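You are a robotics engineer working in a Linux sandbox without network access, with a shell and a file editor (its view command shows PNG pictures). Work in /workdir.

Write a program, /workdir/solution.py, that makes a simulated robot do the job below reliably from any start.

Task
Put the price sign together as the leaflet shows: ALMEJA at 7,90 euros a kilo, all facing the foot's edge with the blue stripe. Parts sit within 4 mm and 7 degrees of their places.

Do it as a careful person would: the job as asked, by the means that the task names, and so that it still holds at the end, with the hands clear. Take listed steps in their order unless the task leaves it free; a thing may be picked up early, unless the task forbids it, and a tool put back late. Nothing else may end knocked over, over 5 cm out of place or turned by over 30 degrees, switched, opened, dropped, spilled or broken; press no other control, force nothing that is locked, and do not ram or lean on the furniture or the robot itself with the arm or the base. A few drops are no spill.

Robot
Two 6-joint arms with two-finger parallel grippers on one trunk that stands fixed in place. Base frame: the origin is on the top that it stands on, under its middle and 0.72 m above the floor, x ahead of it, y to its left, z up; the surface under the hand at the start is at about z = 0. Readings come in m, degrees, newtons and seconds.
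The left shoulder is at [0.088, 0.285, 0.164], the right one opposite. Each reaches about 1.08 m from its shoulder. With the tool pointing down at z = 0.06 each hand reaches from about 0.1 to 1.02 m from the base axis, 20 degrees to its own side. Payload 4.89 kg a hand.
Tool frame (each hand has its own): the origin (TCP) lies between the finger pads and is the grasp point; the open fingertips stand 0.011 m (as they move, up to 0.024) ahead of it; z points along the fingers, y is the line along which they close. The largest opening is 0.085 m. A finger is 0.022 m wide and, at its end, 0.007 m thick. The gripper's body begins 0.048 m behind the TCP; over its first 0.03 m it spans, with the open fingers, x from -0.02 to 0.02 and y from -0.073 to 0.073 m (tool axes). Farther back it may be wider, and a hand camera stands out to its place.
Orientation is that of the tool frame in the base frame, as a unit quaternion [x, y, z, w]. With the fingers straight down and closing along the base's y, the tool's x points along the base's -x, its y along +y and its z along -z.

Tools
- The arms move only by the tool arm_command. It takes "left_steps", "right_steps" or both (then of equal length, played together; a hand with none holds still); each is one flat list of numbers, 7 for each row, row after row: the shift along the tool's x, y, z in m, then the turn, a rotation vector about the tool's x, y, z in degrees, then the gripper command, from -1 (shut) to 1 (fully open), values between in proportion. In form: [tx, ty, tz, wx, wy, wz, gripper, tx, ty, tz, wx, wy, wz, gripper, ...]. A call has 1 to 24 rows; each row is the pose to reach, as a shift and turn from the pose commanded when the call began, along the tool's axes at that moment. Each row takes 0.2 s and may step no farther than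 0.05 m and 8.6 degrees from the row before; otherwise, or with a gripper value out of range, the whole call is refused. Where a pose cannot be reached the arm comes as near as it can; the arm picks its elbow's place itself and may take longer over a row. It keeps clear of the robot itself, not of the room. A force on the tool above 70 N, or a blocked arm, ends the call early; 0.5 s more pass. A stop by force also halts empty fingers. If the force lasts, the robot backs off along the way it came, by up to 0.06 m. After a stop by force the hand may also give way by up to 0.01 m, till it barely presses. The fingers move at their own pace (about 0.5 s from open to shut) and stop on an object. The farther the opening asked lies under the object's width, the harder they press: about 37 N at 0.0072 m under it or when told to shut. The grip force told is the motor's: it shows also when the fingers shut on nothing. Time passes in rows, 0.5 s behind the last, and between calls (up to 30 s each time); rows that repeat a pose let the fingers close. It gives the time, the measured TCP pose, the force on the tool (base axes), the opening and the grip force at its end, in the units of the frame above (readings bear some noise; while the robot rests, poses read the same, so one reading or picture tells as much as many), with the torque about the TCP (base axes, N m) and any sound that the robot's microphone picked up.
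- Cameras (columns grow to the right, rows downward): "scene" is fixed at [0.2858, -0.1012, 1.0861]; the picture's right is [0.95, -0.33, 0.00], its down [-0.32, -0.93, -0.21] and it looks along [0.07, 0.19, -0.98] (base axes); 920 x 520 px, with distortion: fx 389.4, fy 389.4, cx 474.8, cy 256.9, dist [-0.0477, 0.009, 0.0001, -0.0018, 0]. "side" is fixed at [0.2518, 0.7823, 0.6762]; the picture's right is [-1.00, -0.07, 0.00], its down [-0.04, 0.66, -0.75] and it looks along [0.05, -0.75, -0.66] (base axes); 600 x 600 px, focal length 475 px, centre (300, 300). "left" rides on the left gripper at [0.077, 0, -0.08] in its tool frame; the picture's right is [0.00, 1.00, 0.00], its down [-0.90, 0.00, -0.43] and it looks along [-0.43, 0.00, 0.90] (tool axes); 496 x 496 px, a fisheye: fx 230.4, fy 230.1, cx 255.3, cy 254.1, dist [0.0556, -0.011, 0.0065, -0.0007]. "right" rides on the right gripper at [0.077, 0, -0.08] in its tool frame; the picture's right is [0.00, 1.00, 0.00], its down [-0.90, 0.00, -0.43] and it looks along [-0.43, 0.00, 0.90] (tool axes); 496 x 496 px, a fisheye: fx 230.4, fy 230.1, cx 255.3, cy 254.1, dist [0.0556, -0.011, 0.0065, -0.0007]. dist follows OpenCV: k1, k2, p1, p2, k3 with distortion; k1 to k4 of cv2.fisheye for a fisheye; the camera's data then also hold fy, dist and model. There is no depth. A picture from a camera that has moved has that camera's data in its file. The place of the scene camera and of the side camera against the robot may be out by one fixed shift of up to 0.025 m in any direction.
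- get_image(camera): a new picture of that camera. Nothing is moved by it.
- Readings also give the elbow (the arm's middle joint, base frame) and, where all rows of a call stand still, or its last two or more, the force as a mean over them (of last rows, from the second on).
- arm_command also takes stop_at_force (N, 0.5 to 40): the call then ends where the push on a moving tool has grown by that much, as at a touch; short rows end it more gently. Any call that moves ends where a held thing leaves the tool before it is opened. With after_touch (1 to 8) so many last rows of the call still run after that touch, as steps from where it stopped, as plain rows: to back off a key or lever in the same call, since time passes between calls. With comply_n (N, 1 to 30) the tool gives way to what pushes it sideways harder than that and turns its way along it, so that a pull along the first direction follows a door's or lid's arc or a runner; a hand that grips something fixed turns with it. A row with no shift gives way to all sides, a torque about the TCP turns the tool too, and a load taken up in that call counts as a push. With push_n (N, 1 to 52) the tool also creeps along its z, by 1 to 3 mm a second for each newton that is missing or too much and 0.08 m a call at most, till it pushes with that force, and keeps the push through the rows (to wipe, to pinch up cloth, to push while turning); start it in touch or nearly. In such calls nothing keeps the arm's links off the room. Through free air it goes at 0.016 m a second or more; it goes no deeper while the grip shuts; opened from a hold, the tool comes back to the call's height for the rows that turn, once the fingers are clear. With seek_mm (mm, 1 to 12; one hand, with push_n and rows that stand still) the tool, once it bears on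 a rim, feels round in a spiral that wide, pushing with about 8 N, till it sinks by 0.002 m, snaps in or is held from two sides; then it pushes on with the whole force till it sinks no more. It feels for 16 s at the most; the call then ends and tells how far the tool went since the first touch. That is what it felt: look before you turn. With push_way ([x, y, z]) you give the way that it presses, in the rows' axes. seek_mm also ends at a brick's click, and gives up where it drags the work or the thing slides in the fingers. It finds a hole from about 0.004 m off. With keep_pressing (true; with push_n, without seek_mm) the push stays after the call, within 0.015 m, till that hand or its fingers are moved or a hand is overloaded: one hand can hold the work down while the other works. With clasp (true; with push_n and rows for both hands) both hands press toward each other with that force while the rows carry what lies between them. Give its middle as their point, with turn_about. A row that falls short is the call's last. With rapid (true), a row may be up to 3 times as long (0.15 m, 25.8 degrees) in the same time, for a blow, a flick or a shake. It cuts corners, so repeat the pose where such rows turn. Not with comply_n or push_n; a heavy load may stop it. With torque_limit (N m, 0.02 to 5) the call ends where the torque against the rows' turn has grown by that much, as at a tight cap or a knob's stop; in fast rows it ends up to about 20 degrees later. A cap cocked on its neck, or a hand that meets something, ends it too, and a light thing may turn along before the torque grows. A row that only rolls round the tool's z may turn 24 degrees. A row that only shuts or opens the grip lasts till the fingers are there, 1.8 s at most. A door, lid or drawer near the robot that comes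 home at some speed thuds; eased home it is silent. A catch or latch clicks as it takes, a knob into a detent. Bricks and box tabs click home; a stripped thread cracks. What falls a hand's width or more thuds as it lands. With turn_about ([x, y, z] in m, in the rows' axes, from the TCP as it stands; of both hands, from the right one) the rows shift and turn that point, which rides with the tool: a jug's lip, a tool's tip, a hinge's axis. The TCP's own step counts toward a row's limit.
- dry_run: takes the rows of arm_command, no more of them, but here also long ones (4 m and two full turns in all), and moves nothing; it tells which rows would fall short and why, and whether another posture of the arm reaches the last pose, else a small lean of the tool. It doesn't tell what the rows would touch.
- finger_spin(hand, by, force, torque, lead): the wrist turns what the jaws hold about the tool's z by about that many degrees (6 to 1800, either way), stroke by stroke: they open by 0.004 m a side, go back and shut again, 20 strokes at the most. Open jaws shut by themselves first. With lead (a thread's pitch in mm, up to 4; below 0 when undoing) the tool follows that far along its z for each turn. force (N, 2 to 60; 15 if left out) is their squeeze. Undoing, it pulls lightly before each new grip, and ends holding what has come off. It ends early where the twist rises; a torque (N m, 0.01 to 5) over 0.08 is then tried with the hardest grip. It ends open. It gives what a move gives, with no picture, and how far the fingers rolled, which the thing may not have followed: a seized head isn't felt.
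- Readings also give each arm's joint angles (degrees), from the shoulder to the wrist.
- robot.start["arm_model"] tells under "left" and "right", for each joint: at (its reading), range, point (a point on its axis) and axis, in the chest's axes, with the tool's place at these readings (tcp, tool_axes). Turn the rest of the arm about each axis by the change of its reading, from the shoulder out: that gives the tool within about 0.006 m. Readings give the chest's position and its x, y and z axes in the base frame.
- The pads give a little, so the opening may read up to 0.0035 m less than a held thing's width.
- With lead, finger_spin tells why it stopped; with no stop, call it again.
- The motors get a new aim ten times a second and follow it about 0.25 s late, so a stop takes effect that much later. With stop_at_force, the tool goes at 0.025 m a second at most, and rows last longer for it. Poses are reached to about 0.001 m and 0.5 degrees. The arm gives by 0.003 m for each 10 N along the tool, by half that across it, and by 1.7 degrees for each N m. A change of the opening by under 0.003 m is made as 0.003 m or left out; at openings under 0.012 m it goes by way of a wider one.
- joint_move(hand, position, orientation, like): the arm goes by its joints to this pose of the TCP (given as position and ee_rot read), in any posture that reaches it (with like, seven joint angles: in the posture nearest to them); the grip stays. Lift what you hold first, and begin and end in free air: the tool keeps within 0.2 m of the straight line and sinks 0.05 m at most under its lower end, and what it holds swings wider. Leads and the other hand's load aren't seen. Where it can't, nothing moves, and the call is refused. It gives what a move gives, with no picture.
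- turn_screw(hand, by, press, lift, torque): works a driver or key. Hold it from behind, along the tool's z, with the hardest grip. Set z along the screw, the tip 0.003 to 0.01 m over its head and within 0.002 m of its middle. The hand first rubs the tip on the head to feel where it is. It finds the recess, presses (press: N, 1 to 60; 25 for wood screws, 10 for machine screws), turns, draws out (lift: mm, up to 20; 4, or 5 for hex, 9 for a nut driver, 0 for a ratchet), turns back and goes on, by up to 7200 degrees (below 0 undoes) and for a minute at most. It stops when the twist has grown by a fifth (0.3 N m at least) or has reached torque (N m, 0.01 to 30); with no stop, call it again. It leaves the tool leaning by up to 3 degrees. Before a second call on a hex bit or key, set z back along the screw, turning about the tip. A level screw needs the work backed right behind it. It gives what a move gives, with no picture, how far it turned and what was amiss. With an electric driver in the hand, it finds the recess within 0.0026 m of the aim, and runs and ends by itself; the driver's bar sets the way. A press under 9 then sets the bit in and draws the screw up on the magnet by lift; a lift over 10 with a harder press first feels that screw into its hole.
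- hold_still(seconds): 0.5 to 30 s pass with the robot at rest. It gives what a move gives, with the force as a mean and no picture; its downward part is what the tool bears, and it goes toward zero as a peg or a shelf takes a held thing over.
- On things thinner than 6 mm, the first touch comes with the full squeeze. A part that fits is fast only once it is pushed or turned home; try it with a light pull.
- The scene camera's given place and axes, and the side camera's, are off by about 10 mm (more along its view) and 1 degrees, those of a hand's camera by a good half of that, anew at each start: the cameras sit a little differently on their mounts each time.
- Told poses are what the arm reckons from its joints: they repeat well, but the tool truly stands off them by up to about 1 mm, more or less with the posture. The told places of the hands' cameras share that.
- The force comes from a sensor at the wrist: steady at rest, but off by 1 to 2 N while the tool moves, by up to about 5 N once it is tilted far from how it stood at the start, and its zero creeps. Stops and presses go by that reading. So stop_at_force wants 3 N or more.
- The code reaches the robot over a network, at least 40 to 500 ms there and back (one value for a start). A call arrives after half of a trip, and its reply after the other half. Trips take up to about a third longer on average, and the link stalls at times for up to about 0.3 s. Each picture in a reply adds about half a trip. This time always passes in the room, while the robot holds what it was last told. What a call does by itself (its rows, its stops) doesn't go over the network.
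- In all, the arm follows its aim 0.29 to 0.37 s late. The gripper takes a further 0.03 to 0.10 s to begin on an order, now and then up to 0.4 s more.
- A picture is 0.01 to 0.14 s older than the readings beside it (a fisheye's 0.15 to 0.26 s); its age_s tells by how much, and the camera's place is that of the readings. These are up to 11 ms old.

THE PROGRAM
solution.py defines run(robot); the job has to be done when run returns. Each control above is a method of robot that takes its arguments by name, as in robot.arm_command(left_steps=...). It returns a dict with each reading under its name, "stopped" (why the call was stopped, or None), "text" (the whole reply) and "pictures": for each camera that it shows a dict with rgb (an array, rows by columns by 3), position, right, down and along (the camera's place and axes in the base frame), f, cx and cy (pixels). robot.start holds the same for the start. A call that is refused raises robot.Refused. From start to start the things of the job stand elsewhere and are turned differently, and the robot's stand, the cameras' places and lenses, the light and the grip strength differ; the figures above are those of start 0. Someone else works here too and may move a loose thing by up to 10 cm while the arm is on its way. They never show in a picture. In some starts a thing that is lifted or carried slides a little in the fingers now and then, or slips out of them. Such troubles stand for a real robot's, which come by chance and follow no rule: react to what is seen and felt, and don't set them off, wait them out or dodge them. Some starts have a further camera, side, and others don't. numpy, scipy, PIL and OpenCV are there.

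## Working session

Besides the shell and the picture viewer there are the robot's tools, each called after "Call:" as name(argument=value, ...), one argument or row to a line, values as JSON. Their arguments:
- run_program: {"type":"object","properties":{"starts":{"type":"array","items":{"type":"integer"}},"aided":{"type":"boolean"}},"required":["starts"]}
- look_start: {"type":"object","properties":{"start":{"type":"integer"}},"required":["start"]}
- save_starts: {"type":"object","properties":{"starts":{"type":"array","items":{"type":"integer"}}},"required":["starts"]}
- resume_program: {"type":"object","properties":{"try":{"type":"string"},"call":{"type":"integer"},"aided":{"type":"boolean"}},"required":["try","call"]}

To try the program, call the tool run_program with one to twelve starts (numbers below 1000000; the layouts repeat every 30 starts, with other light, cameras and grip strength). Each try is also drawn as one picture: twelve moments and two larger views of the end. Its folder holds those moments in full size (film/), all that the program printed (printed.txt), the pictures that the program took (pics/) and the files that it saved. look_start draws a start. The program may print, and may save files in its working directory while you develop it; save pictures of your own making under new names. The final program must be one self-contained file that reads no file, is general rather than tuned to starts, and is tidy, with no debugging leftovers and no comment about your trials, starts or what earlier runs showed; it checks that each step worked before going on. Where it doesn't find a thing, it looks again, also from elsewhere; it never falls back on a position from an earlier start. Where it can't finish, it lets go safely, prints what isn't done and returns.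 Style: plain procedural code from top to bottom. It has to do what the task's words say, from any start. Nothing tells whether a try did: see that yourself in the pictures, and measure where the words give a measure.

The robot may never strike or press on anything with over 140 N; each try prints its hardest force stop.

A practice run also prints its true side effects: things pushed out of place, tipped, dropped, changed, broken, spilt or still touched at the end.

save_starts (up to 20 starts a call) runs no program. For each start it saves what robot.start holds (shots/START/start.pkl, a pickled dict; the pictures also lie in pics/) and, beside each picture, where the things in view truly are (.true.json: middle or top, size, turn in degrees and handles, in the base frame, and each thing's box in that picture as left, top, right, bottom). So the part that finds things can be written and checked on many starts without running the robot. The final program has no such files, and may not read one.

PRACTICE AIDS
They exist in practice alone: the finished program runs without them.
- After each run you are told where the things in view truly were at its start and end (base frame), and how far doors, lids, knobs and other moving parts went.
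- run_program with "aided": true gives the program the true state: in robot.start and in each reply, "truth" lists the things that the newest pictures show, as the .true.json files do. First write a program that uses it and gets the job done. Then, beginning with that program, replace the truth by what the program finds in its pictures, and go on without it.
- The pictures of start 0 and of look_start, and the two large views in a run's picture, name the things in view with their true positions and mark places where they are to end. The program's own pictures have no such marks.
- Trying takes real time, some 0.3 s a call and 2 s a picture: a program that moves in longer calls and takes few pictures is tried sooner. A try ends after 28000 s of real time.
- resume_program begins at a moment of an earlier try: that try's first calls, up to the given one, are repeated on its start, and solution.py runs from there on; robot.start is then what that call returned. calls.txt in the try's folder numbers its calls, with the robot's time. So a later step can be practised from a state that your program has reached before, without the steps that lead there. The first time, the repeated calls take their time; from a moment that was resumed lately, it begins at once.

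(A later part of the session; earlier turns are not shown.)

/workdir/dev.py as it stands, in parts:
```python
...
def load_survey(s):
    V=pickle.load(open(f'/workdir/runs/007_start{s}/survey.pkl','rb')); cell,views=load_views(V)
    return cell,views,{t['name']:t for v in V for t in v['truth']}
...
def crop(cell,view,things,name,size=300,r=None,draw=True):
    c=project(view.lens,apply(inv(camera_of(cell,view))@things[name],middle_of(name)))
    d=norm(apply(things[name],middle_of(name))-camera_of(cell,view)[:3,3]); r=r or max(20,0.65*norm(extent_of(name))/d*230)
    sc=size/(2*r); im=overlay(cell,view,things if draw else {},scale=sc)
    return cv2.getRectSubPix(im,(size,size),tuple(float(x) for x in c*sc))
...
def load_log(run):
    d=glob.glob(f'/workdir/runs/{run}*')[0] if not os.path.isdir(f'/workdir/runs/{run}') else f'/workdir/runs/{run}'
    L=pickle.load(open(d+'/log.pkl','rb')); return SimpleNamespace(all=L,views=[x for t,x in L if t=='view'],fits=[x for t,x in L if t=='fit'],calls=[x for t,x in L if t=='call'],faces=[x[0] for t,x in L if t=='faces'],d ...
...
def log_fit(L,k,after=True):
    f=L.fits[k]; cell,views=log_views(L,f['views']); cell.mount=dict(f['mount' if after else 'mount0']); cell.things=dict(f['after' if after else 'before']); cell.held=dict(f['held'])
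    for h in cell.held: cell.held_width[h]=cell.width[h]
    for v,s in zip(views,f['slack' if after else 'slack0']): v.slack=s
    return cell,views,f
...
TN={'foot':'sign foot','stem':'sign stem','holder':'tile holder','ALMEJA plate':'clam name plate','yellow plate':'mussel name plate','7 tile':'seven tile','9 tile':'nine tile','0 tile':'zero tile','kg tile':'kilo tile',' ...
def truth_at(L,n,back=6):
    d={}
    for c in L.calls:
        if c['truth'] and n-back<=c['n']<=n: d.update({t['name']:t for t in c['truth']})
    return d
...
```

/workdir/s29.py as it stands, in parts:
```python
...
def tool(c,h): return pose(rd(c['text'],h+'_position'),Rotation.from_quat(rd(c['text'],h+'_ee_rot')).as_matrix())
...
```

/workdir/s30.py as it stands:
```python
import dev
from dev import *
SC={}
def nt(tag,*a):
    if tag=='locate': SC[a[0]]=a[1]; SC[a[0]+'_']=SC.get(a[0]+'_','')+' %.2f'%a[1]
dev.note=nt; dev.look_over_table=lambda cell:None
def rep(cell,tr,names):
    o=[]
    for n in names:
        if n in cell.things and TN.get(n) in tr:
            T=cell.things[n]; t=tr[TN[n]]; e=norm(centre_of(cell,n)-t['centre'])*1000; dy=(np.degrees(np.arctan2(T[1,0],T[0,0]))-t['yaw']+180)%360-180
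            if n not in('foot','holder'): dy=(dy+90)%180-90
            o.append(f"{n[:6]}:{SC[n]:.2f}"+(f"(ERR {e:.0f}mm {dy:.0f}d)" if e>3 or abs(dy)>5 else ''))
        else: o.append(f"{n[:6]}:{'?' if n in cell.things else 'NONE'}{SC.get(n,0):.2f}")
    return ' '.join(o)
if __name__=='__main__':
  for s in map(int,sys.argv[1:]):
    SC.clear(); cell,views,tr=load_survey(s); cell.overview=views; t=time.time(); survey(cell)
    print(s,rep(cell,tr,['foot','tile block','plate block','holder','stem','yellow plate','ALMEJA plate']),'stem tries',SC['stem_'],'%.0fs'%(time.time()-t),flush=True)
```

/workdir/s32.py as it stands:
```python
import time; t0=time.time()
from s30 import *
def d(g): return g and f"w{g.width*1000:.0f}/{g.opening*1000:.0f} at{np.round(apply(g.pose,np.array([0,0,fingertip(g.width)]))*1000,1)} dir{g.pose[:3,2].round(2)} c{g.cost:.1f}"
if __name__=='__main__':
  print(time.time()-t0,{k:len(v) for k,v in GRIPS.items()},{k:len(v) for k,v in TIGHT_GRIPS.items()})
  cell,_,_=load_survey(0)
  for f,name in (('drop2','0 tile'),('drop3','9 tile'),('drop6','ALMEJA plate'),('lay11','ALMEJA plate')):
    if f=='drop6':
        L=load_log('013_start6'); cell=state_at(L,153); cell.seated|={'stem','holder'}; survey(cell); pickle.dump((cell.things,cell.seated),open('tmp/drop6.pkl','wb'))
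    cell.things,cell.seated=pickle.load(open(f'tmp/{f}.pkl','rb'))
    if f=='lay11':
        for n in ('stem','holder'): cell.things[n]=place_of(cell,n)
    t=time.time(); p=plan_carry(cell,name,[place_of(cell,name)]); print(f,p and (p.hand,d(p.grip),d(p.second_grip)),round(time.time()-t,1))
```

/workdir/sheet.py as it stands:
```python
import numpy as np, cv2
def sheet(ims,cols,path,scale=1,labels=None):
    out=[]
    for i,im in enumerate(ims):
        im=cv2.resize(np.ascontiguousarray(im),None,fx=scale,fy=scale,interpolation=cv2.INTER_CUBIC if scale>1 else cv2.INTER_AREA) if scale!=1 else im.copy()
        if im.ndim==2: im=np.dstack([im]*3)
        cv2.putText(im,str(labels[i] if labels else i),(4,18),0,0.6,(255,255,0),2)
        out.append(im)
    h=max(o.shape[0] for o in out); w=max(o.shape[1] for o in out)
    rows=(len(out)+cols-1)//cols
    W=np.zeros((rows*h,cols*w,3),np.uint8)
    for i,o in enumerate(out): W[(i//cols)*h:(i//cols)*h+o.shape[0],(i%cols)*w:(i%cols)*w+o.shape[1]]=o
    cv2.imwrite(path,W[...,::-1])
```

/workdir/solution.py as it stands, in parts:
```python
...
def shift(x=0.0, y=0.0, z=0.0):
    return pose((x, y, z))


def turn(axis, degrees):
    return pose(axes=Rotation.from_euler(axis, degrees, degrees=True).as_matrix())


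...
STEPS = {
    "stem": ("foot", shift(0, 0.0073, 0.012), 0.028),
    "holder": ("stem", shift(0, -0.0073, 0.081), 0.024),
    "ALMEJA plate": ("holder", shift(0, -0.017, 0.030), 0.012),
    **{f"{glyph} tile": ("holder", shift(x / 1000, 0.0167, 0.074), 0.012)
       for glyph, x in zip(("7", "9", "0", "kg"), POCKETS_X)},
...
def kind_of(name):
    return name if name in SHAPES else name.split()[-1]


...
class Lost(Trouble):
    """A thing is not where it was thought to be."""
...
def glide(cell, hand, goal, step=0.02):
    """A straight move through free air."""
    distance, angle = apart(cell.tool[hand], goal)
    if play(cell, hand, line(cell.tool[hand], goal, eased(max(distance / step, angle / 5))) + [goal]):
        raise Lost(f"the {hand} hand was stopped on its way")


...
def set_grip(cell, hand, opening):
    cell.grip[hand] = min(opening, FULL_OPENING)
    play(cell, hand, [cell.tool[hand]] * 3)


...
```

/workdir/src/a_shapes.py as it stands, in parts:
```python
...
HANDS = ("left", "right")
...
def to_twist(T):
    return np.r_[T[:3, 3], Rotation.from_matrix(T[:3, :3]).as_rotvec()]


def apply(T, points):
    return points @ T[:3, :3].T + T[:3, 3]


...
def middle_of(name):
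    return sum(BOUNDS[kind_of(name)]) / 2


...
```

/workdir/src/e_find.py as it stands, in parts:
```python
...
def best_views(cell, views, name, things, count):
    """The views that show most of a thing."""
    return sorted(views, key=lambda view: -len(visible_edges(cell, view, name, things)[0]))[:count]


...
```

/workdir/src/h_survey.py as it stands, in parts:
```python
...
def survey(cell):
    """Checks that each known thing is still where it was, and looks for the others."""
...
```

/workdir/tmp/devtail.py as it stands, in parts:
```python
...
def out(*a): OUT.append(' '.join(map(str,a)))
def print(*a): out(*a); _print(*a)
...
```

```bash
cd /workdir && export OMP_NUM_THREADS=1 && grep -n "name plate" all_truth.txt | awk '{print $0}' | cut -c1-110 | head -64 && cat > s34.py <<'E'
from s32 import *
cell,views,tr=load_survey(11); cell.overview=views; survey(cell)
vs=best_views(cell,views,'ALMEJA plate',cell.things,3)
sheet([crop(cell,v,cell.things,'ALMEJA plate',380,draw=False) for v in vs],3,'tmp/s.png',1)
E
python s34.py
```

```text
2:    clam name plate [0.432, -0.229, 0.033] [0.17, 0.006, 0.046] -91.0 0 [0.01, 0.056]
5:    mussel name plate [0.347, -0.227, 0.033] [0.17, 0.006, 0.046] -91.0 0 [0.01, 0.056]
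16:    clam name plate [0.378, -0.396, 0.033] [0.17, 0.006, 0.046] -105.0 0 [0.01, 0.056]
19:    mussel name plate [0.296, -0.373, 0.033] [0.17, 0.006, 0.046] -105.0 0 [0.01, 0.056]
28:    clam name plate [0.378, -0.352, 0.033] [0.17, 0.006, 0.046] -93.0 0 [0.01, 0.056]
32:    mussel name plate [0.297, -0.348, 0.033] [0.17, 0.006, 0.046] -93.0 11 [0.01, 0.056]
43:    clam name plate [0.377, -0.287, 0.033] [0.17, 0.006, 0.046] -101.0 0 [0.01, 0.056]
46:    mussel name plate [0.293, -0.271, 0.033] [0.17, 0.006, 0.046] -101.0 0 [0.01, 0.056]
55:    clam name plate [0.388, -0.316, 0.033] [0.17, 0.006, 0.046] -85.0 0 [0.01, 0.056]
58:    mussel name plate [0.304, -0.324, 0.033] [0.17, 0.006, 0.046] -85.0 0 [0.01, 0.056]
69:    clam name plate [0.435, -0.326, 0.033] [0.17, 0.006, 0.046] -92.0 0 [0.01, 0.056]
72:    mussel name plate [0.35, -0.323, 0.033] [0.17, 0.006, 0.046] -92.0 0 [0.01, 0.056]
83:    clam name plate [0.441, -0.286, 0.033] [0.17, 0.006, 0.046] -99.0 0 [0.01, 0.056]
86:    mussel name plate [0.357, -0.272, 0.033] [0.17, 0.006, 0.046] -99.0 0 [0.01, 0.056]
97:    clam name plate [0.52, -0.261, 0.033] [0.17, 0.006, 0.046] -89.0 0 [0.01, 0.056]
100:    mussel name plate [0.435, -0.263, 0.033] [0.17, 0.006, 0.046] -89.0 0 [0.01, 0.056]
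111:    clam name plate [0.434, -0.417, 0.033] [0.17, 0.006, 0.046] -103.0 0 [0.01, 0.056]
115:    mussel name plate [0.351, -0.398, 0.033] [0.17, 0.006, 0.046] -103.0 0 [0.01, 0.056]
126:    clam name plate [0.348, -0.256, 0.033] [0.17, 0.006, 0.046] -97.0 0 [0.01, 0.056]
130:    mussel name plate [0.263, -0.245, 0.033] [0.17, 0.006, 0.046] -97.0 0 [0.01, 0.056]
141:    clam name plate [0.499, -0.365, 0.033] [0.17, 0.006, 0.046] -84.0 0 [0.01, 0.056]
145:    mussel name plate [0.414, -0.373, 0.033] [0.17, 0.006, 0.046] -84.0 0 [0.01, 0.056]
156:    clam name plate [0.468, -0.282, 0.019] [0.17, 0.006, 0.046] -88.0 106 [0.01, 0.029]
159:    mussel name plate [0.421, -0.27, 0.018] [0.17, 0.006, 0.046] -88.0 77 [0.01, 0.026]
170:    clam name plate [0.437, -0.222, 0.033] [0.17, 0.006, 0.046] -79.0 0 [0.01, 0.056]
173:    mussel name plate [0.353, -0.239, 0.033] [0.17, 0.006, 0.046] -79.0 0 [0.01, 0.056]
184:    clam name plate [0.416, -0.268, 0.033] [0.17, 0.006, 0.046] -100.0 0 [0.01, 0.056]
187:    mussel name plate [0.336, -0.253, 0.033] [0.17, 0.006, 0.046] -100.0 11 [0.01, 0.056]
198:    clam name plate [0.438, -0.249, 0.033] [0.17, 0.006, 0.046] -88.0 0 [0.01, 0.056]
201:    mussel name plate [0.353, -0.253, 0.033] [0.17, 0.006, 0.046] -88.0 0 [0.01, 0.056]
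211:    clam name plate [0.35, -0.28, 0.033] [0.17, 0.006, 0.046] -98.0 0 [0.01, 0.056]
224:    clam name plate [0.406, -0.367, 0.033] [0.17, 0.006, 0.046] -106.0 0 [0.01, 0.056]
227:    mussel name plate [0.324, -0.344, 0.033] [0.17, 0.006, 0.046] -106.0 0 [0.01, 0.056]
238:    clam name plate [0.352, -0.285, 0.033] [0.17, 0.006, 0.046] -98.0 0 [0.01, 0.056]
251:    clam name plate [0.423, -0.237, 0.033] [0.17, 0.006, 0.046] -93.0 0 [0.01, 0.056]
254:    mussel name plate [0.339, -0.233, 0.033] [0.17, 0.006, 0.046] -93.0 0 [0.01, 0.056]
265:    clam name plate [0.367, -0.285, 0.033] [0.17, 0.006, 0.046] -95.0 0 [0.01, 0.056]
276:    clam name plate [0.362, -0.306, 0.033] [0.17, 0.006, 0.046] -112.0 0 [0.01, 0.056]
280:    mussel name plate [0.284, -0.273, 0.033] [0.17, 0.006, 0.046] -112.0 0 [0.01, 0.056]
291:    clam name plate [0.434, -0.262, 0.033] [0.17, 0.006, 0.046] -102.0 0 [0.01, 0.056]
294:    mussel name plate [0.351, -0.244, 0.033] [0.17, 0.006, 0.046] -102.0 0 [0.01, 0.056]
304:    clam name plate [0.37, -0.316, 0.033] [0.17, 0.006, 0.046] -102.0 0 [0.01, 0.056]
308:    mussel name plate [0.287, -0.299, 0.033] [0.17, 0.006, 0.046] -102.0 0 [0.01, 0.056]
319:    clam name plate [0.406, -0.315, 0.033] [0.17, 0.006, 0.046] -86.0 0 [0.01, 0.056]
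322:    mussel name plate [0.321, -0.322, 0.033] [0.17, 0.006, 0.046] -86.0 0 [0.01, 0.056]
332:    clam name plate [0.424, -0.321, 0.033] [0.17, 0.006, 0.046] -96.0 0 [0.01, 0.056]
336:    mussel name plate [0.34, -0.312, 0.033] [0.17, 0.006, 0.046] -96.0 0 [0.01, 0.056]
347:    clam name plate [0.379, -0.444, 0.033] [0.17, 0.006, 0.046] -62.0 0 [0.01, 0.056]
351:    mussel name plate [0.304, -0.484, 0.033] [0.17, 0.006, 0.046] -62.0 0 [0.01, 0.056]
362:    clam name plate [0.484, -0.263, 0.033] [0.17, 0.006, 0.046] -86.0 0 [0.01, 0.056]
366:    mussel name plate [0.399, -0.269, 0.033] [0.17, 0.006, 0.046] -86.0 0 [0.01, 0.056]
377:    clam name plate [0.414, -0.346, 0.033] [0.17, 0.006, 0.046] -76.0 0 [0.01, 0.056]
381:    mussel name plate [0.332, -0.367, 0.033] [0.17, 0.006, 0.046] -76.0 0 [0.01, 0.056]
392:    clam name plate [0.425, -0.237, 0.033] [0.17, 0.006, 0.046] -77.0 0 [0.01, 0.056]
395:    mussel name plate [0.342, -0.255, 0.033] [0.17, 0.006, 0.046] -77.0 0 [0.01, 0.056]
406:    clam name plate [0.539, -0.265, 0.033] [0.17, 0.006, 0.046] -90.0 0 [0.01, 0.056]
409:    mussel name plate [0.454, -0.265, 0.033] [0.17, 0.006, 0.046] -90.0 0 [0.01, 0.056]
```

View /workdir/tmp/s.png

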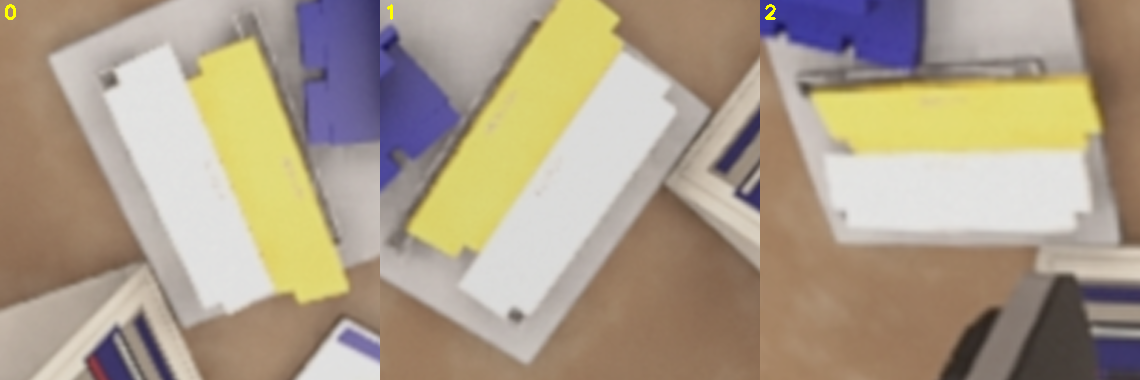

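```bash
cd /workdir && export OMP_NUM_THREADS=1 && cat > tmp/droptail.py <<'E'


# ======== dev only: lets each flat part fall once, to practise the recovery
DROPPED=set(); TRIES={}; _pick_up=pick_up; _assemble=assemble; RNG=np.random.default_rng()
def pick_up(cell,hand,name,grip):
    _pick_up(cell,hand,name,grip)
    if name not in DROPPED and kind_of(name) in DROPKINDS:
        DROPPED.add(name)
        glide(cell,hand,shift(*RNG.uniform(-0.02,0.02,2),0.06)@cell.tool[hand]@turn('x',RNG.uniform(-8,8))@turn('y',RNG.uniform(-8,8)))
        del cell.held[hand]; set_grip(cell,hand,0.04); out('== TEST DROP',name)
        raise Lost('test drop '+name)
def assemble(cell,name):
    TRIES[name]=TRIES.get(name,0)+1
    if TRIES[name]>4 and not cell.held and kind_of(name) in('plate','tile'):
        print('== SKIP',name); del STEPS[name]; cell.things.pop(name,None); return
    _assemble(cell,name)
DROPKINDS=('plate','tile')
E
cat > buildd.sh <<'E'
cd /workdir; cat src/*.py tmp/devtail.py tmp/droptail.py > solution.py; python -c "import solution"
E
sh buildd.sh
```

```text
(no output)
```

Call:
run_program(
  starts=[9,12,14,15],
  aided=true,
)

```text
start 9: the program ran to its end; ended at 2152 s after 758 calls; force stops 0; side effects: ps clam on the floor; picture: runs/014_start9/film.png
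truly, at the start (base frame, m): sign foot middle [0.283, 0.049, 0.02], turned 74.0 degrees; sign stem middle [0.357, -0.087, 0.006], turned -92.0 degrees; tile holder middle [0.113, -0.156, 0.026], turned 82.0 degrees; clam name plate middle [0.348, -0.256, 0.033], turned -97.0 degrees; seven tile middle [0.372, 0.232, 0.044], turned -111.0 degrees; nine tile middle [0.452, 0.202, 0.044], turned -111.0 degrees; zero tile middle [0.319, 0.332, 0.044], turned -111.0 degrees; kilo tile middle [0.399, 0.302, 0.044], turned -111.0 degrees; leaflet middle [0.629, 0.07, 0.133], turned -90.0 degrees; two tile middle [0.478, 0.271, 0.044], turned -111.0 degrees; tile block middle [0.386, 0.267, 0.011], turned -111.0 degrees; four tile middle [0.293, 0.263, 0.044], turned -111.0 degrees; mussel name plate middle [0.263, -0.245, 0.033], turned -97.0 degrees; plate block middle [0.253, -0.243, 0.02], turned -97.0 degrees
truly, at the end (base frame, m): sign foot middle [0.283, 0.049, 0.02], turned 74.0 degrees; sign stem middle [0.276, 0.051, 0.065], turned -106.0 degrees; tile holder middle [0.283, 0.049, 0.136], turned 74.0 degrees; clam name plate middle [0.855, -0.958, -0.717], turned -38.0 degrees; seven tile middle [0.247, -0.011, 0.199], turned 74.0 degrees; nine tile middle [0.327, 0.097, 0.016], turned 101.0 degrees; zero tile middle [0.273, 0.076, 0.199], turned 74.0 degrees; kilo tile middle [0.285, 0.118, 0.199], turned 74.0 degrees; two tile middle [0.479, 0.271, 0.044], turned -111.0 degrees; tile block middle [0.386, 0.267, 0.011], turned -111.0 degrees; four tile middle [0.294, 0.262, 0.044], turned -111.0 degrees; mussel name plate middle [0.26, -0.244, 0.033], turned -98.0 degrees
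Trying again: the holder is not where it should be.
#138 SOUND heard: thud
Trying again: test drop ALMEJA plate.
Trying again: the ALMEJA plate did not go in.
Trying again: the ALMEJA plate did not go in.
#267 STOP stopped in row 14 (right hand): the held thing left the tool; the comm
#267 SOUND heard: thud, thud
Trying again: the ALMEJA plate slipped out of the right hand.
#268 SOUND heard: thud, thud
Trying again: the ALMEJA plate is not to be seen.
== SKIP ALMEJA plate
#323 STOP stopped in row 6 (left hand): the held thing left the tool; the comman
#323 SOUND heard: thud
Trying again: the 7 tile slipped out of the left hand.
#360 STOP stopped in row 5 (left hand): the held thing left the tool; the comman
#360 SOUND heard: thud
Trying again: the 7 tile slipped out of the left hand.
#390 STOP stopped in row 24 (left hand): the held thing left the tool; the comma
#390 SOUND heard: thud
Trying again: the 7 tile slipped out of the left hand.
#470 SOUND heard: thud
Trying again: test drop 9 tile.
Trying again: the 9 tile is not to be seen.
Trying again: there is no free grip on the 9 tile.
Trying again: there is no free grip on the 9 tile.
== SKIP 9 tile
#561 SOUND heard: thud
Trying again: test drop 0 tile.
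Trying again: the right hand did not arrive.
Trying again: the right hand did not arrive.
#685 SOUND heard: thud
Trying again: test drop kg tile.
The sign is put together.
cpu 391 pics 215 calls 758

start 12: the program ran to its end; ended at 1646 s after 546 calls; force stops 0; side effects: none; picture: runs/014_start12/film.png
truly, at the start (base frame, m): sign foot middle [0.305, 0.048, 0.02], turned 42.0 degrees; sign stem middle [0.296, -0.086, 0.006], turned -89.0 degrees; tile holder middle [0.252, -0.343, 0.053], turned -135.0 degrees; clam name plate middle [0.437, -0.222, 0.033], turned -79.0 degrees; seven tile middle [0.309, 0.208, 0.044], turned -86.0 degrees; nine tile middle [0.394, 0.214, 0.044], turned -86.0 degrees; zero tile middle [0.219, 0.276, 0.044], turned -86.0 degrees; kilo tile middle [0.304, 0.282, 0.044], turned -86.0 degrees; leaflet middle [0.598, 0.115, 0.133], turned -86.0 degrees; two tile middle [0.389, 0.288, 0.044], turned -86.0 degrees; mussel name plate middle [0.353, -0.239, 0.033], turned -79.0 degrees; plate block middle [0.344, -0.241, 0.02], turned -79.0 degrees; tile block middle [0.307, 0.245, 0.011], turned -86.0 degrees
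truly, at the end (base frame, m): sign foot middle [0.305, 0.048, 0.02], turned 42.0 degrees; sign stem middle [0.3, 0.053, 0.065], turned 42.0 degrees; tile holder middle [0.305, 0.048, 0.136], turned 42.0 degrees; clam name plate middle [0.317, 0.036, 0.146], turned 43.0 degrees; seven tile middle [0.345, 0.266, 0.015], turned -31.0 degrees; nine tile middle [0.277, 0.045, 0.199], turned 43.0 degrees; zero tile middle [0.174, 0.334, 0.003], turned 3.0 degrees; kilo tile middle [0.344, 0.106, 0.199], turned 43.0 degrees; two tile middle [0.396, 0.289, 0.044], turned -86.0 degrees; mussel name plate middle [0.354, -0.239, 0.033], turned -79.0 degrees; plate block middle [0.344, -0.241, 0.02], turned -79.0 degrees; leaflet middle [0.598, 0.115, 0.133], turned -86.0 degrees; tile block middle [0.308, 0.245, 0.011], turned -86.0 degrees
Trying again: test drop ALMEJA plate.
Trying again: the ALMEJA plate has slid in the fingers.
#199 SOUND heard: thud
Trying again: test drop 7 tile.
Trying again: the 7 tile is not to be seen.
Trying again: the 7 tile is not to be seen.
Trying again: the 7 tile is not to be seen.
== SKIP 7 tile
#291 SOUND heard: thud
Trying again: test drop 9 tile.
#373 SOUND heard: thud
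Trying again: test drop 0 tile.
Trying again: the right hand did not arrive.
Trying again: there is no free grip on the 0 tile.
Trying again: there is no free grip on the 0 tile.
== SKIP 0 tile
#473 SOUND heard: thud
Trying again: test drop kg tile.
The sign is put together.
cpu 250 pics 164 calls 546

start 14: the program ran to its end; ended at 1474 s after 517 calls; force stops 0; side effects: none; picture: runs/014_start14/film.png
truly, at the start (base frame, m): sign foot middle [0.442, 0.015, 0.02], turned -95.0 degrees; sign stem middle [0.289, -0.056, 0.006], turned -100.0 degrees; tile holder middle [0.224, -0.305, 0.055], turned -103.0 degrees; clam name plate middle [0.438, -0.249, 0.033], turned -88.0 degrees; seven tile middle [0.265, 0.213, 0.044], turned -69.0 degrees; nine tile middle [0.345, 0.243, 0.044], turned -69.0 degrees; zero tile middle [0.16, 0.252, 0.044], turned -69.0 degrees; kilo tile middle [0.239, 0.282, 0.044], turned -69.0 degrees; mussel name plate middle [0.353, -0.253, 0.033], turned -88.0 degrees; plate block middle [0.343, -0.253, 0.02], turned -88.0 degrees; leaflet middle [0.627, 0.063, 0.133], turned -90.0 degrees; two tile middle [0.319, 0.312, 0.044], turned -69.0 degrees
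truly, at the end (base frame, m): sign foot middle [0.442, 0.015, 0.02], turned -95.0 degrees; sign stem middle [0.449, 0.014, 0.065], turned -95.0 degrees; tile holder middle [0.442, 0.014, 0.136], turned -95.0 degrees; clam name plate middle [0.392, -0.245, 0.013], turned -87.0 degrees; seven tile middle [0.465, 0.08, 0.199], turned -94.0 degrees; nine tile middle [0.477, 0.035, 0.044], turned -94.0 degrees; zero tile middle [0.165, 0.437, 0.021], turned -90.0 degrees; kilo tile middle [0.241, 0.283, 0.044], turned -69.0 degrees; four tile middle [0.189, 0.183, 0.044], turned -69.0 degrees; tile block middle [0.255, 0.248, 0.011], turned -69.0 degrees; two tile middle [0.326, 0.315, 0.044], turned -69.0 degrees
Trying again: the stem is not where it should be.
#128 SOUND heard: thud
Trying again: test drop ALMEJA plate.
Trying again: there is no free grip on the ALMEJA plate.
Trying again: there is no free grip on the ALMEJA plate.
Trying again: there is no free grip on the ALMEJA plate.
== SKIP ALMEJA plate
#230 SOUND heard: thud
Trying again: test drop 7 tile.
#309 SOUND heard: thud
Trying again: test drop 9 tile.
Trying again: there is no free way for the left hand.
Trying again: the 9 tile did not go in.
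#432 SOUND heard: thud
Trying again: the 9 tile is not where it should be.
Trying again: the 9 tile is not to be seen.
== SKIP 9 tile
#517 SOUND heard: thud
Trying again: test drop 0 tile.
Trying again: there is no free way for the left hand.
Trying again: there is no free way for the left hand.
Trying again: there is no free way for the left hand.
Trying again: there is no free way for the left hand.
Trying again: there is no free way for the left hand.
Trying again: there is no free way for the left hand.
Trying again: there is no free way for the left hand.
The left hand is not parked: there is no free way for the left hand.
The right hand is not parked: there is no free way for the right hand.
Not done: 0 tile, kg tile.
cpu 284 pics 153 calls 517

start 15: the program ran to its end; ended at 440 s after 121 calls; force stops 0; side effects: none; picture: runs/014_start15/film.png
truly, at the start (base frame, m): sign foot middle [0.338, 0.072, 0.02], turned -12.0 degrees; sign stem middle [0.421, -0.09, 0.006], turned -121.0 degrees; tile holder middle [0.125, -0.149, 0.043], turned 121.0 degrees; clam name plate middle [0.35, -0.28, 0.033], turned -98.0 degrees; seven tile middle [0.373, 0.239, 0.044], turned -70.0 degrees; nine tile middle [0.453, 0.268, 0.044], turned -70.0 degrees; zero tile middle [0.268, 0.28, 0.044], turned -70.0 degrees; kilo tile middle [0.348, 0.309, 0.044], turned -70.0 degrees; two tile middle [0.428, 0.337, 0.044], turned -70.0 degrees; leaflet middle [0.616, 0.029, 0.133], turned -91.0 degrees; tile block middle [0.361, 0.274, 0.011], turned -70.0 degrees; four tile middle [0.293, 0.21, 0.044], turned -70.0 degrees
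truly, at the end (base frame, m): sign foot middle [0.338, 0.072, 0.02], turned -12.0 degrees; sign stem middle [0.335, 0.063, 0.065], turned 168.0 degrees; tile holder middle [0.125, -0.149, 0.043], turned 121.0 degrees; clam name plate middle [0.35, -0.28, 0.033], turned -98.0 degrees; seven tile middle [0.373, 0.239, 0.044], turned -70.0 degrees; nine tile middle [0.453, 0.268, 0.044], turned -70.0 degrees; zero tile middle [0.268, 0.28, 0.044], turned -70.0 degrees; kilo tile middle [0.348, 0.309, 0.044], turned -70.0 degrees; four tile middle [0.293, 0.21, 0.044], turned -70.0 degrees; tile block middle [0.361, 0.274, 0.011], turned -70.0 degrees; two tile middle [0.428, 0.337, 0.044], turned -70.0 degrees; mussel name plate middle [0.266, -0.268, 0.033], turned -98.0 degrees; leaflet middle [0.616, 0.029, 0.133], turned -91.0 degrees; plate block middle [0.256, -0.267, 0.02], turned -98.0 degrees
Trying again: the stem is not to be seen.
Trying again: the stem has slid in the fingers.
Trying again: the stem does not sit well.
Trying again: there is no free grip on the holder.
Trying again: there is no free way for the left hand.
Trying again: there is no free way for the left hand.
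Trying again: there is no free way for the left hand.
Trying again: there is no free way for the left hand.
The left hand is not parked: there is no free way for the left hand.
Not done: stem, holder, ALMEJA plate, 7 tile, 9 tile, 0 tile, kg tile.
cpu 138 pics 44 calls 121
```

```bash
cd /workdir && cut -c1-260 runs/014_start15/notes.txt; echo; cut -c1-230 runs/014_start9/notes.txt | sed -n 1,75p
```

```text
#33 TROUBLE foot:0.40 leaflet:0.46 holder:0.30 ALMEJA plate:0.38 stem:0.33 stem:0.32
Trying again: the stem is not to be seen.
#52 plan stem right w24 at[ 0 -2 52] lean45 -> w24 at[ 0 -2 52] lean45
#59 closed stem 0.001066 0.0241 0.024 foot:0.40 foot:0.40 leaflet:0.47 leaflet:0.50 ALMEJA plate:0.47 holder:0.43 stem:0.41 stem:0.50 stem:0.71/0.28 ~plate block:0.47/0.40
#67 held stem [2.7, -1.2, 4.9, 2.9, -1.5, 3.6]
#67 high stem [4.5, -13.3, 66.2, -1.7, -0.7, -2.3] stem:0.43/0.43 foot:0.38/0.27 ~tile block:0.53/0.39 ~holder:0.25/0.17 ~foot:0.38/0.26 ~plate block:0.53/0.53
#67 TROUBLE
Trying again: the stem has slid in the fingers.
#67 plan stem right w24 at[ 3  4 58] lean45 -> w24 at[ 3  4 58] lean44
#71 held stem [3.8, 1.7, -5.2, 0.8, -1.0, 1.0]
#71 high stem [0.2, -0.4, 72.9, -1.7, 0.1, 1.1] stem:0.41/0.42 foot:0.39/0.27 ~tile block:0.52/0.41 ~holder:0.27/0.22 ~foot:0.39/0.25 ~plate block:0.58/0.56
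#77 held stem [0.0, -0.1, 1.5, 0.4, 2.1, 1.3]
#77 low stem [-1.2, 1.9, 32.8, 2.3, -0.4, 1.1] stem:0.33/0.31 foot:0.32/0.25
#79 aim 0 0 1
#79 in stem 0 [0.2, -0.5, -1.2, -0.1, -0.2, 0.2]
#83 done stem [2.0, -5.4, 1.7, -1.3, -1.7, 0.5] foot:0.41/0.26 stem:0.35/0.26
#83 TROUBLE
Trying again: the stem does not sit well.
#104 TROUBLE foot:0.44 foot:0.44 leaflet:0.57 ALMEJA plate:0.53 holder:0.30 stem:0.19 holder:0.39 stem:0.33 stem:0.36
Trying again: there is no free grip on the holder.
#120 TROUBLE
Trying again: there is no free way for the left hand.
#120 TROUBLE
Trying again: there is no free way for the left hand.
#120 TROUBLE
Trying again: there is no free way for the left hand.
#120 TROUBLE
Trying again: there is no free way for the left hand.
The left hand is not parked: there is no free way for the left hand.
Not done: stem, holder, ALMEJA plate, 7 tile, 9 tile, 0 tile, kg tile.
cpu 138 pics 44 calls 121

#35 plan stem right w24 at[ 0  2 53] lean30 -> w24 at[ 0  2 53] lean60
#42 closed stem 0.0001742 0.0239 0.024 foot:0.73 leaflet:0.72 holder:0.65 ALMEJA plate:0.64 stem:0.66 stem:0.72/0.45 ~foot:0.58/0.31 ~plate block:0.48/0.41
#50 held stem [-2.7, 1.2, -0.2, 0.7, -0.7, 0.4]
#50 high stem [0.7, 2.0, 68.4, 1.1, 0.4, -0.2] stem:0.35/0.34 foot:0.53/0.44 ~tile block:0.58/0.50 ~foot:0.54/0.38 ~holder:0.63/0.64 ~plate block:0.48/0.36
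#56 held stem [-0.8, -0.3, 1.8, -0.3, -1.1, 0.1]
#56 low stem [-0.3, -2.0, 33.0, -1.6, -0.0, -0.4] stem:0.40/0.35 foot:0.56/0.48
#58 aim 0 0 1
#58 in stem 0 [0.3, 0.6, -1.3, 0.1, 0.1, 0.1]
#62 done stem [-0.6, -0.3, -0.6, -0.3, 0.4, -1.0] foot:0.57/0.50 stem:0.40/0.31
#62 plan holder right w18 at[ 0 -7 33] lean15 => w13 at[ 0 17 60] lean0
#66 TROUBLE holder:0.03/0.00
Trying again: the holder is not where it should be.
#86 plan holder right w18 at[ 0 -7 33] lean15 => w13 at[ 0 17 60] lean0
#93 closed holder 0.0004009 0.0168 0.0176 foot:0.72 leaflet:0.73 holder:0.01 ALMEJA plate:0.60 holder:0.64 holder:0.63/0.62 ~holder:0.62/0.62 ~plate block:0.59/0.42
#101 held holder [0.1, 1.0, 1.2, 0.4, 0.3, 0.0]
#104 closed holder 0.0009384 0.0127 0.013 holder:0.69/0.69
#112 held holder [-0.9, 0.5, 0.1, 0.0, 0.2, 0.1]
#112 high holder [0.9, -0.1, 70.8, 0.1, 0.3, -0.1] holder:0.67/0.62 foot:0.72/0.70 ~tile block:0.59/0.53 ~plate block:0.43/0.37 ~foot:0.73/0.71
#119 held holder [0.5, -0.2, 0.0, 0.0, 0.0, -0.0]
#119 low holder [0.0, -0.6, 31.0, -0.3, 0.0, -0.0] holder:0.67/0.66 foot:0.69/0.66
#121 aim 0 0 1
#121 in holder 0 [-0.4, -0.1, 1.7, -0.1, -0.1, 0.4]
#125 done holder [-0.4, 0.5, 1.5, -0.5, -0.0, 0.5] foot:0.60/0.51 holder:0.69/0.64
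#128 print yellow plate 1.308 ALMEJA plate:0.81/0.70
#128 print ALMEJA plate 1.874
#128 plan ALMEJA plate right w6 at[ 0  0 25] lean15 -> w6 at[ 0  0 25] lean15
#134 closed ALMEJA plate 0.0002944 0.006 0.006 ALMEJA plate:0.80/0.73 ~plate block:0.65/0.48
#138 SOUND heard: thud
== TEST DROP ALMEJA plate
#138 TROUBLE
Trying again: test drop ALMEJA plate.
#161 print ALMEJA plate 27.89 foot:0.61 leaflet:0.73 ALMEJA plate:0.00 ALMEJA plate:0.31 ALMEJA plate:0.24/0.12
#161 plan ALMEJA plate right w6 at[ 0  0 25] lean15 -> w6 at[ 0  0 25] lean15
#170 closed ALMEJA plate 0.0005574 0.006 0.006 ALMEJA plate:0.83/0.33 ~plate block:0.74/0.74
#178 held ALMEJA plate [-1.6, -0.6, -1.8, -2.3, -4.9, -0.5]
#178 high ALMEJA plate [-6.2, -0.1, 71.9, -2.4, 5.1, 0.4] ALMEJA plate:0.71/0.15 holder:0.62/0.51 ~tile block:0.57/0.42 ~foot:0.69/0.69 ~holder:0.62/0.51
#184 held ALMEJA plate [-2.9, -1.5, 1.0, 0.2, 0.1, -0.2]
#184 low ALMEJA plate [-2.2, 1.4, 18.4, 1.8, -0.4, -0.0] ALMEJA plate:0.55/0.10 holder:0.63/0.59
#213 in ALMEJA plate 1 [-1.9, 0.8, 10.1, -0.3, 0.2, 0.1]
#214 TROUBLE
Trying again: the ALMEJA plate did not go in.
#214 plan ALMEJA plate right w6 at[ 7  0 25] lean20 -> w6 at[ 7  0 25] lean20
#219 held ALMEJA plate [-4.9, -0.4, -2.8, -2.0, 0.5, -0.6]
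#219 high ALMEJA plate [-6.2, -1.6, 70.6, -2.1, -0.6, 0.3] ALMEJA plate:0.67/0.17 holder:0.64/0.58 ~tile block:0.55/0.43 ~foot:0.70/0.68 ~holder:0.64/0.57
#225 held ALMEJA plate [0.2, -0.9, 1.7, 0.3, 0.0, -0.2]
#225 low ALMEJA plate [0.2, 2.0, 17.7, 2.8, 0.0, -0.1] ALMEJA plate:0.56/0.10 holder:0.64/0.65
#254 in ALMEJA plate 1 [-1.8, 1.1, 9.9, 0.1, 0.6, 0.4]
#255 TROUBLE
Trying again: the ALMEJA plate did not go in.
#267 STOP stopped in row 14 (right hand): the held thing left the tool; the comm
#267 SOUND heard: thud, thud
#267 TROUBLE
Trying again: the ALMEJA plate slipped out of the right hand.
#268 SOUND heard: thud, thud
#288 TROUBLE foot:0.69 leaflet:0.55 ALMEJA plate:0.00 ALMEJA plate:0.19 ALMEJA plate:0.07 ALMEJA plate:0.27
Trying again: the ALMEJA plate is not to be seen.
== SKIP ALMEJA plate
#312 print unread 0 tile 35.23 foot:0.59 leaflet:0.66 ALMEJA plate:0.16 ALMEJA plate:0.09 ALMEJA plate:0.26 unread 3 tile:0.66/0.62
#312 figure 0 0.9021 9 0.75
#312 print kg tile 25.19
#312 print unread 2 tile 36.04
#312 figure 2 0.9042 7 0.7564
#312 print unread 3 tile 32.21
#312 figure 4 0.788 9 0.5892
#314 print unread 4 tile 33 unread 4 tile:0.70/0.65
#314 figure 7 0.8937 2 0.7998
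#314 print unread 5 tile 37.99
#314 figure 9 0.8923 0 0.7688
#314 plan 7 tile left w6 at[ 0  0 18] lean1 -> w6 at[ 0  0 18] lean0
#320 closed 7 tile 0.001124 0.006 0.006 7 tile:0.62/0.54 ~tile block:0.64/0.60
#323 STOP stopped in row 6 (left hand): the held thing left the tool; the comman
#323 SOUND heard: thud
#323 TROUBLE
Trying again: the 7 tile slipped out of the left hand.
#347 print 7 tile 2.73 foot:0.53 leaflet:0.66 ALMEJA plate:0.15 ALMEJA plate:0.05 ALMEJA plate:0.32 7 tile:0.44/0.36
```

View /workdir/runs/014_start15/film.png

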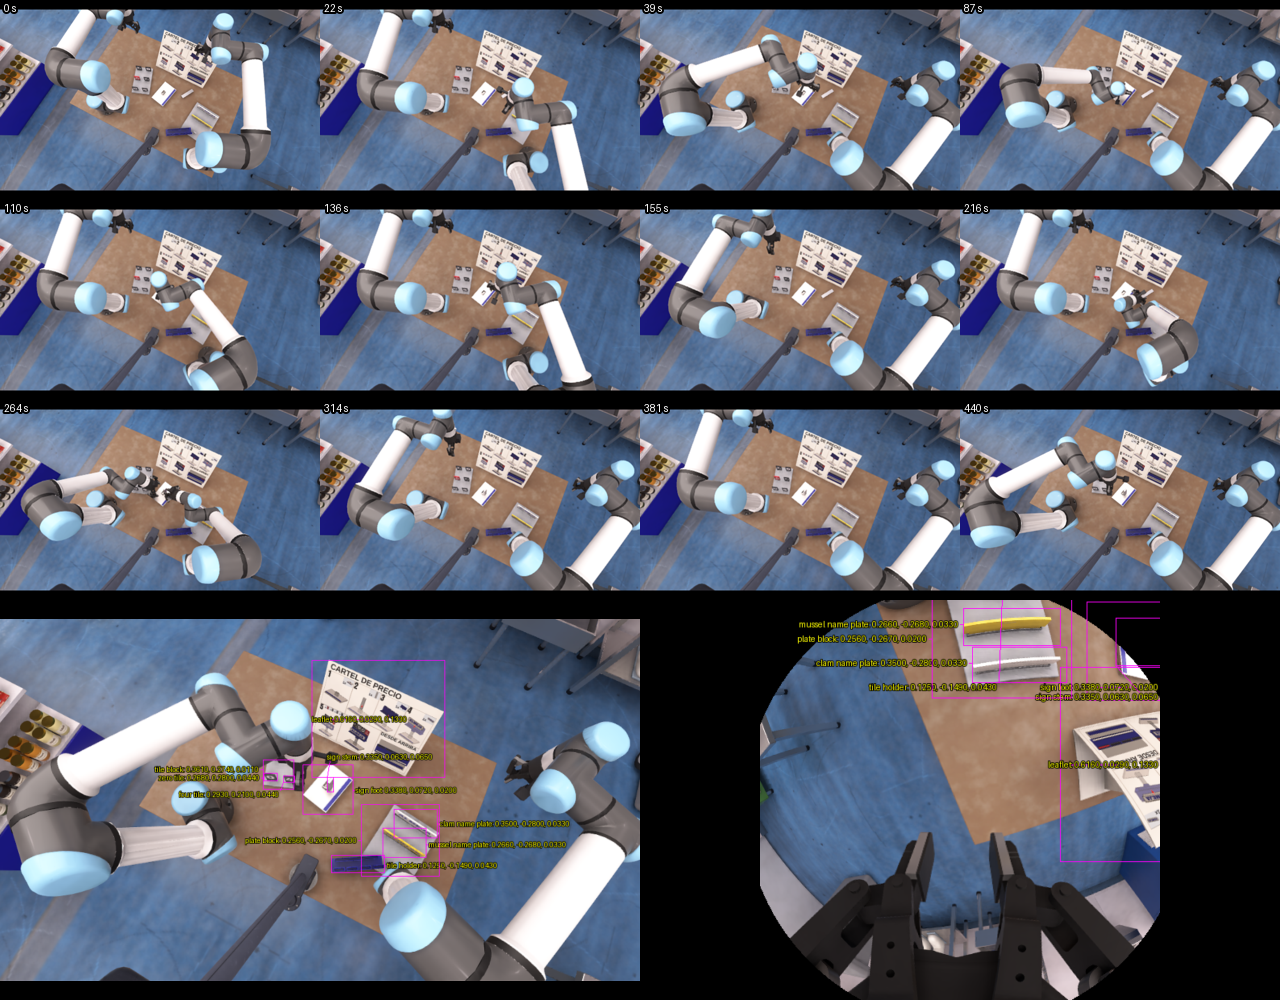

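```bash
cd /workdir && export OMP_NUM_THREADS=1 && cat > s35.py <<'E'
from dev import *
def errs(things,tr):
    o=[]
    for n,T in things.items():
        t=tr.get(TN.get(n))
        if t:
            e=(apply(T,middle_of(n))-t['centre'])*1000; dy=(np.degrees(np.arctan2(T[1,0],T[0,0]))-t['yaw']+90)%180-90
            o.append(f"{n[:7]}:{np.round(e).astype(int).tolist()},{dy:.0f}")
    return ' '.join(o)
if __name__=='__main__':
  for r in sys.argv[1:]:
    L=load_log(r); tr=truth_at(L,40,40)
    for k,f in enumerate(L.fits):
        if not np.allclose(f['mount']['left'],f['mount0']['left']):
            print(r,k,f['call'],{h:np.round(np.r_[to_twist(f['mount'][h])[:3]*1000,np.degrees(to_twist(f['mount'][h])[3:])],1).tolist() for h in HANDS})
            print('  before',errs(f['before'],tr)); print('  after ',errs(f['after'],tr))
E
python s35.py 014_start15 014_start14
```

```text
014_start15 0 21 {'left': [14.3, 6.5, -4.9, -0.9, -1.1, -0.6], 'right': [0.4, -11.2, -9.6, -1.2, -0.4, -0.1]}
  before foot:[-3, 3, 0],0 tile bl:[-41, -554, 0],70 plate b:[104, 557, 0],26
  after  foot:[-1, 14, 0],-0 tile bl:[-52, -553, 0],62 plate b:[105, 575, 0],28
014_start15 1 33 {'left': [11.9, 3.8, -6.2, -1.6, -1.1, -0.3], 'right': [-0.2, -5.3, 1.8, -0.7, 0.2, -0.1]}
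  before foot:[-1, 14, 0],-0 tile bl:[-3, 1, 0],-0 plate b:[-4, -12, 0],-0 yellow :[-6, -12, -3],-0 ALMEJA :[-6, -11, 2],0 kg tile:[-4, -1, 1],-1
  after  foot:[-2, 9, 0],-0 tile bl:[-3, 0, 0],-0 plate b:[-4, -2, 0],0 yellow :[-4, -6, 0],0 ALMEJA :[-6, -4, 3],1 kg tile:[-4, 0, 0],-1
014_start14 0 21 {'left': [-2.0, -4.3, -5.9, -0.1, -0.5, 0.0], 'right': [1.2, 1.6, -3.7, -0.2, -0.0, -0.0]}
  before foot:[3, 0, 0],-1 tile bl:[3, 2, 0],-3 plate b:[2, 3, 0],-2
  after  foot:[3, -1, 0],-0 tile bl:[0, 0, 0],-0 plate b:[7, -2, 0],0
014_start14 1 34 {'left': [-2.7, -4.3, -5.6, -0.0, -0.4, 0.1], 'right': [1.8, 0.3, -3.3, -0.3, 0.0, 0.0]}
  before foot:[1, -1, 0],0 tile bl:[0, 0, 0],-0 plate b:[-1, -2, 0],0 holder:[1, -2, 2],1 yellow :[-2, -1, 1],0 ALMEJA :[2, -3, 0],0 kg tile:[0, 0, 1],-0 stem:[24, 45, 0],-2
  after  foot:[0, -1, 0],0 tile bl:[0, 0, 0],-0 plate b:[0, -1, -1],0 holder:[0, -2, -1],0 yellow :[0, -2, 0],0 ALMEJA :[1, -2, 1],0 kg tile:[0, 1, 1],-1 stem:[23, 45, 0],-2
```

```bash
cd /workdir && cut -c1-200 runs/014_start9/notes.txt | sed -n '76,200p' | grep -v "SOUND\|TROUBLE$\| aim \| in \| held " 
```

```text
#347 plan 7 tile left w41 at[ 0 -1 38] lean29 => w6 at[ 0  0 18] lean0
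#356 closed 7 tile 0.0006421 0.0407 0.041 7 tile:0.46/0.46 ~tile block:0.64/0.62 ~foot:0.60/0.43
Trying again: the 7 tile slipped out of the left hand.
#381 print 7 tile 3.997 foot:0.66 leaflet:0.64 ALMEJA plate:0.20 ALMEJA plate:0.06 ALMEJA plate:0.12 7 tile:0.72/0.70
#381 plan 7 tile left w65 at[ 0 -1 32] lean0 => w41 at[ 0  1 22] lean15
#387 closed 7 tile 0.0005362 0.0644 0.065 7 tile:0.68/0.66
Trying again: the 7 tile slipped out of the left hand.
#414 print 7 tile 4.179 foot:0.54 leaflet:0.77 ALMEJA plate:0.16 ALMEJA plate:0.04 ALMEJA plate:0.50 7 tile:0.71/0.69
#414 plan 7 tile right w65 at[ 0 -1 32] lean12 => w41 at[ 0  1 22] lean30
#424 closed 7 tile 0.0002403 0.0644 0.065 7 tile:0.64/0.57
#437 closed 7 tile 0.001068 0.0416 0.041 7 tile:0.62/0.39
#445 high 7 tile [2.5, -1.5, 72.6, -1.9, 1.8, 0.2] 7 tile:0.54/0.44 holder:0.66/0.66 ~tile block:0.66/0.59 ~foot:0.67/0.60 ~holder:0.65/0.66 ~plate block:0.70/0.67
#452 low 7 tile [0.5, 0.8, 14.0, -0.3, -1.2, 0.3] 7 tile:0.59/0.43 holder:0.66/0.63
#458 done 7 tile [-0.1, 1.1, -0.6, 0.5, 0.2, -0.1] holder:0.64/0.63 7 tile:0.49/0.44
#458 plan 9 tile left w6 at[ 0  0 18] lean0 -> w6 at[ 0  0 18] lean0
#466 closed 9 tile 0.0008314 0.006 0.006 9 tile:0.50/0.42 ~tile block:0.58/0.47
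== TEST DROP 9 tile
Trying again: test drop 9 tile.
#489 TROUBLE foot:0.51 leaflet:0.64 ALMEJA plate:0.42
Trying again: the 9 tile is not to be seen.
#513 print 9 tile 5.478 foot:0.59 leaflet:0.70 ALMEJA plate:0.44 9 tile:0.69/0.69
Trying again: there is no free grip on the 9 tile.
#532 TROUBLE foot:0.64 leaflet:0.58 ALMEJA plate:0.15 ALMEJA plate:0.18 ALMEJA plate:0.05 ALMEJA plate:0.56
Trying again: there is no free grip on the 9 tile.
== SKIP 9 tile
#551 plan 0 tile left w6 at[ 0  0 18] lean1 -> w6 at[ 0  0 18] lean0
#557 closed 0 tile 0.001113 0.006 0.006 foot:0.51 leaflet:0.67 ALMEJA plate:0.32 0 tile:0.52/0.49 ~tile block:0.72/0.66
== TEST DROP 0 tile
Trying again: test drop 0 tile.
#585 print 0 tile 39.15 foot:0.50 foot:0.52 leaflet:0.67 ALMEJA plate:0.12 ALMEJA plate:0.19 ALMEJA plate:0.15 ALMEJA plate:0.13 0 tile:0.56/0.49
#585 figure 0 0.8806 9 0.7757
#585 plan 0 tile right w41 at[ 0  1 38] lean3 => w6 at[ 0  0 18] lean0
Trying again: the right hand did not arrive.
#609 plan 0 tile right w65 at[ 0  1 32] lean5 => w41 at[ 0 -1 22] lean15
#614 TROUBLE foot:0.64 leaflet:0.59 ALMEJA plate:0.16 ALMEJA plate:0.06 ALMEJA plate:0.58
Trying again: the right hand did not arrive.
#634 plan 0 tile left w65 at[ 9  1 32] lean21 => w41 at[ 0 -1 22] lean30
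#641 closed 0 tile 0.0002874 0.0644 0.065 foot:0.55 leaflet:0.63 ALMEJA plate:0.17 ALMEJA plate:0.01 ALMEJA plate:0.04 ALMEJA plate:0.38 0 tile:0.60/0.55 ~tile block:0.60/0.61
#652 closed 0 tile 0.0007762 0.0412 0.041 0 tile:0.41/0.36
#661 high 0 tile [1.5, 2.0, 72.1, 1.1, 0.3, -1.2] 0 tile:0.55/0.48 holder:0.63/0.61 ~tile block:0.58/0.48 ~foot:0.64/0.59 ~holder:0.62/0.60 ~plate block:0.68/0.50
#667 low 0 tile [0.1, -0.0, 17.5, -0.4, -0.1, 0.3] 0 tile:0.54/0.43 holder:0.66/0.65
#673 done 0 tile [0.2, -1.1, -0.4, -0.3, 0.3, -1.2] holder:0.67/0.65 0 tile:0.57/0.50
#673 plan kg tile left w6 at[ 0  0 18] lean1 -> w6 at[ 0  0 18] lean0
#681 closed kg tile 0.0004319 0.006 0.006 kg tile:0.75/0.76 ~tile block:0.65/0.54
== TEST DROP kg tile
Trying again: test drop kg tile.
#710 print kg tile 38.04 foot:0.53 leaflet:0.66 ALMEJA plate:0.22 ALMEJA plate:0.22 ALMEJA plate:0.06 ALMEJA plate:0.37 kg tile:0.77/0.80
#710 plan kg tile left w41 at[ 0  1 38] lean19 => w6 at[ 0  0 44] lean15
#718 closed kg tile 0.0007816 0.0412 0.041 kg tile:0.78/0.81 ~tile block:0.51/0.47 ~foot:0.57/0.47
#729 closed kg tile 0.0007708 0.006 0.006 kg tile:0.71/0.68
#737 high kg tile [-0.7, 1.2, 70.9, -0.8, 1.2, -0.3] kg tile:0.73/0.69 holder:0.60/0.59 ~tile block:0.64/0.55 ~foot:0.57/0.57 ~holder:0.59/0.58
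#743 low kg tile [-0.1, -0.2, 19.2, 0.1, -0.2, -0.7] kg tile:0.72/0.67 holder:0.62/0.61
#749 done kg tile [-0.7, 0.3, -0.5, -0.4, 0.1, -0.0] holder:0.61/0.61 kg tile:0.70/0.64
#755 print 7 tile 37.88 holder:0.69/0.69 7 tile:0.58/0.48
#755 final 7 tile [0.5, 0.9, -0.9, -0.5, 0.1, 1.3]
#755 print 0 tile 29.67 0 tile:0.54/0.44
#755 final 0 tile [0.3, -0.7, -0.3, -0.7, 0.6, 1.1]
#755 final kg tile [-0.1, 0.5, -0.6, -0.8, 0.2, 1.6] kg tile:0.81/0.82
The sign is put together.
cpu 391 pics 215 calls 758
```

```bash
cd /workdir && export OMP_NUM_THREADS=1 && cat > s36.py <<'E'
# s36.py RUN NAME CALL... : crops of the last fit of NAME at or before each call
from dev import *
L=load_log(sys.argv[1]); name=sys.argv[2]; ims=[]; lab=[]
for n in map(int,sys.argv[3:]):
    k=max(k for k,f in enumerate(L.fits) if f['call']<=n and name in f['leeways'])
    cell,views,f=log_fit(L,k)
    for v,i in zip(views,f['views']): ims.append(crop(cell,v,{name:cell.things[name]},name,330)); lab.append(f'#{f["call"]} v{i} {v.hand[0]}')
sheet(ims,min(4,len(ims)),'tmp/s.png',1,lab)
E
python s36.py 014_start9 "ALMEJA plate" 161 170 178 184
```

```text
(no output)
```

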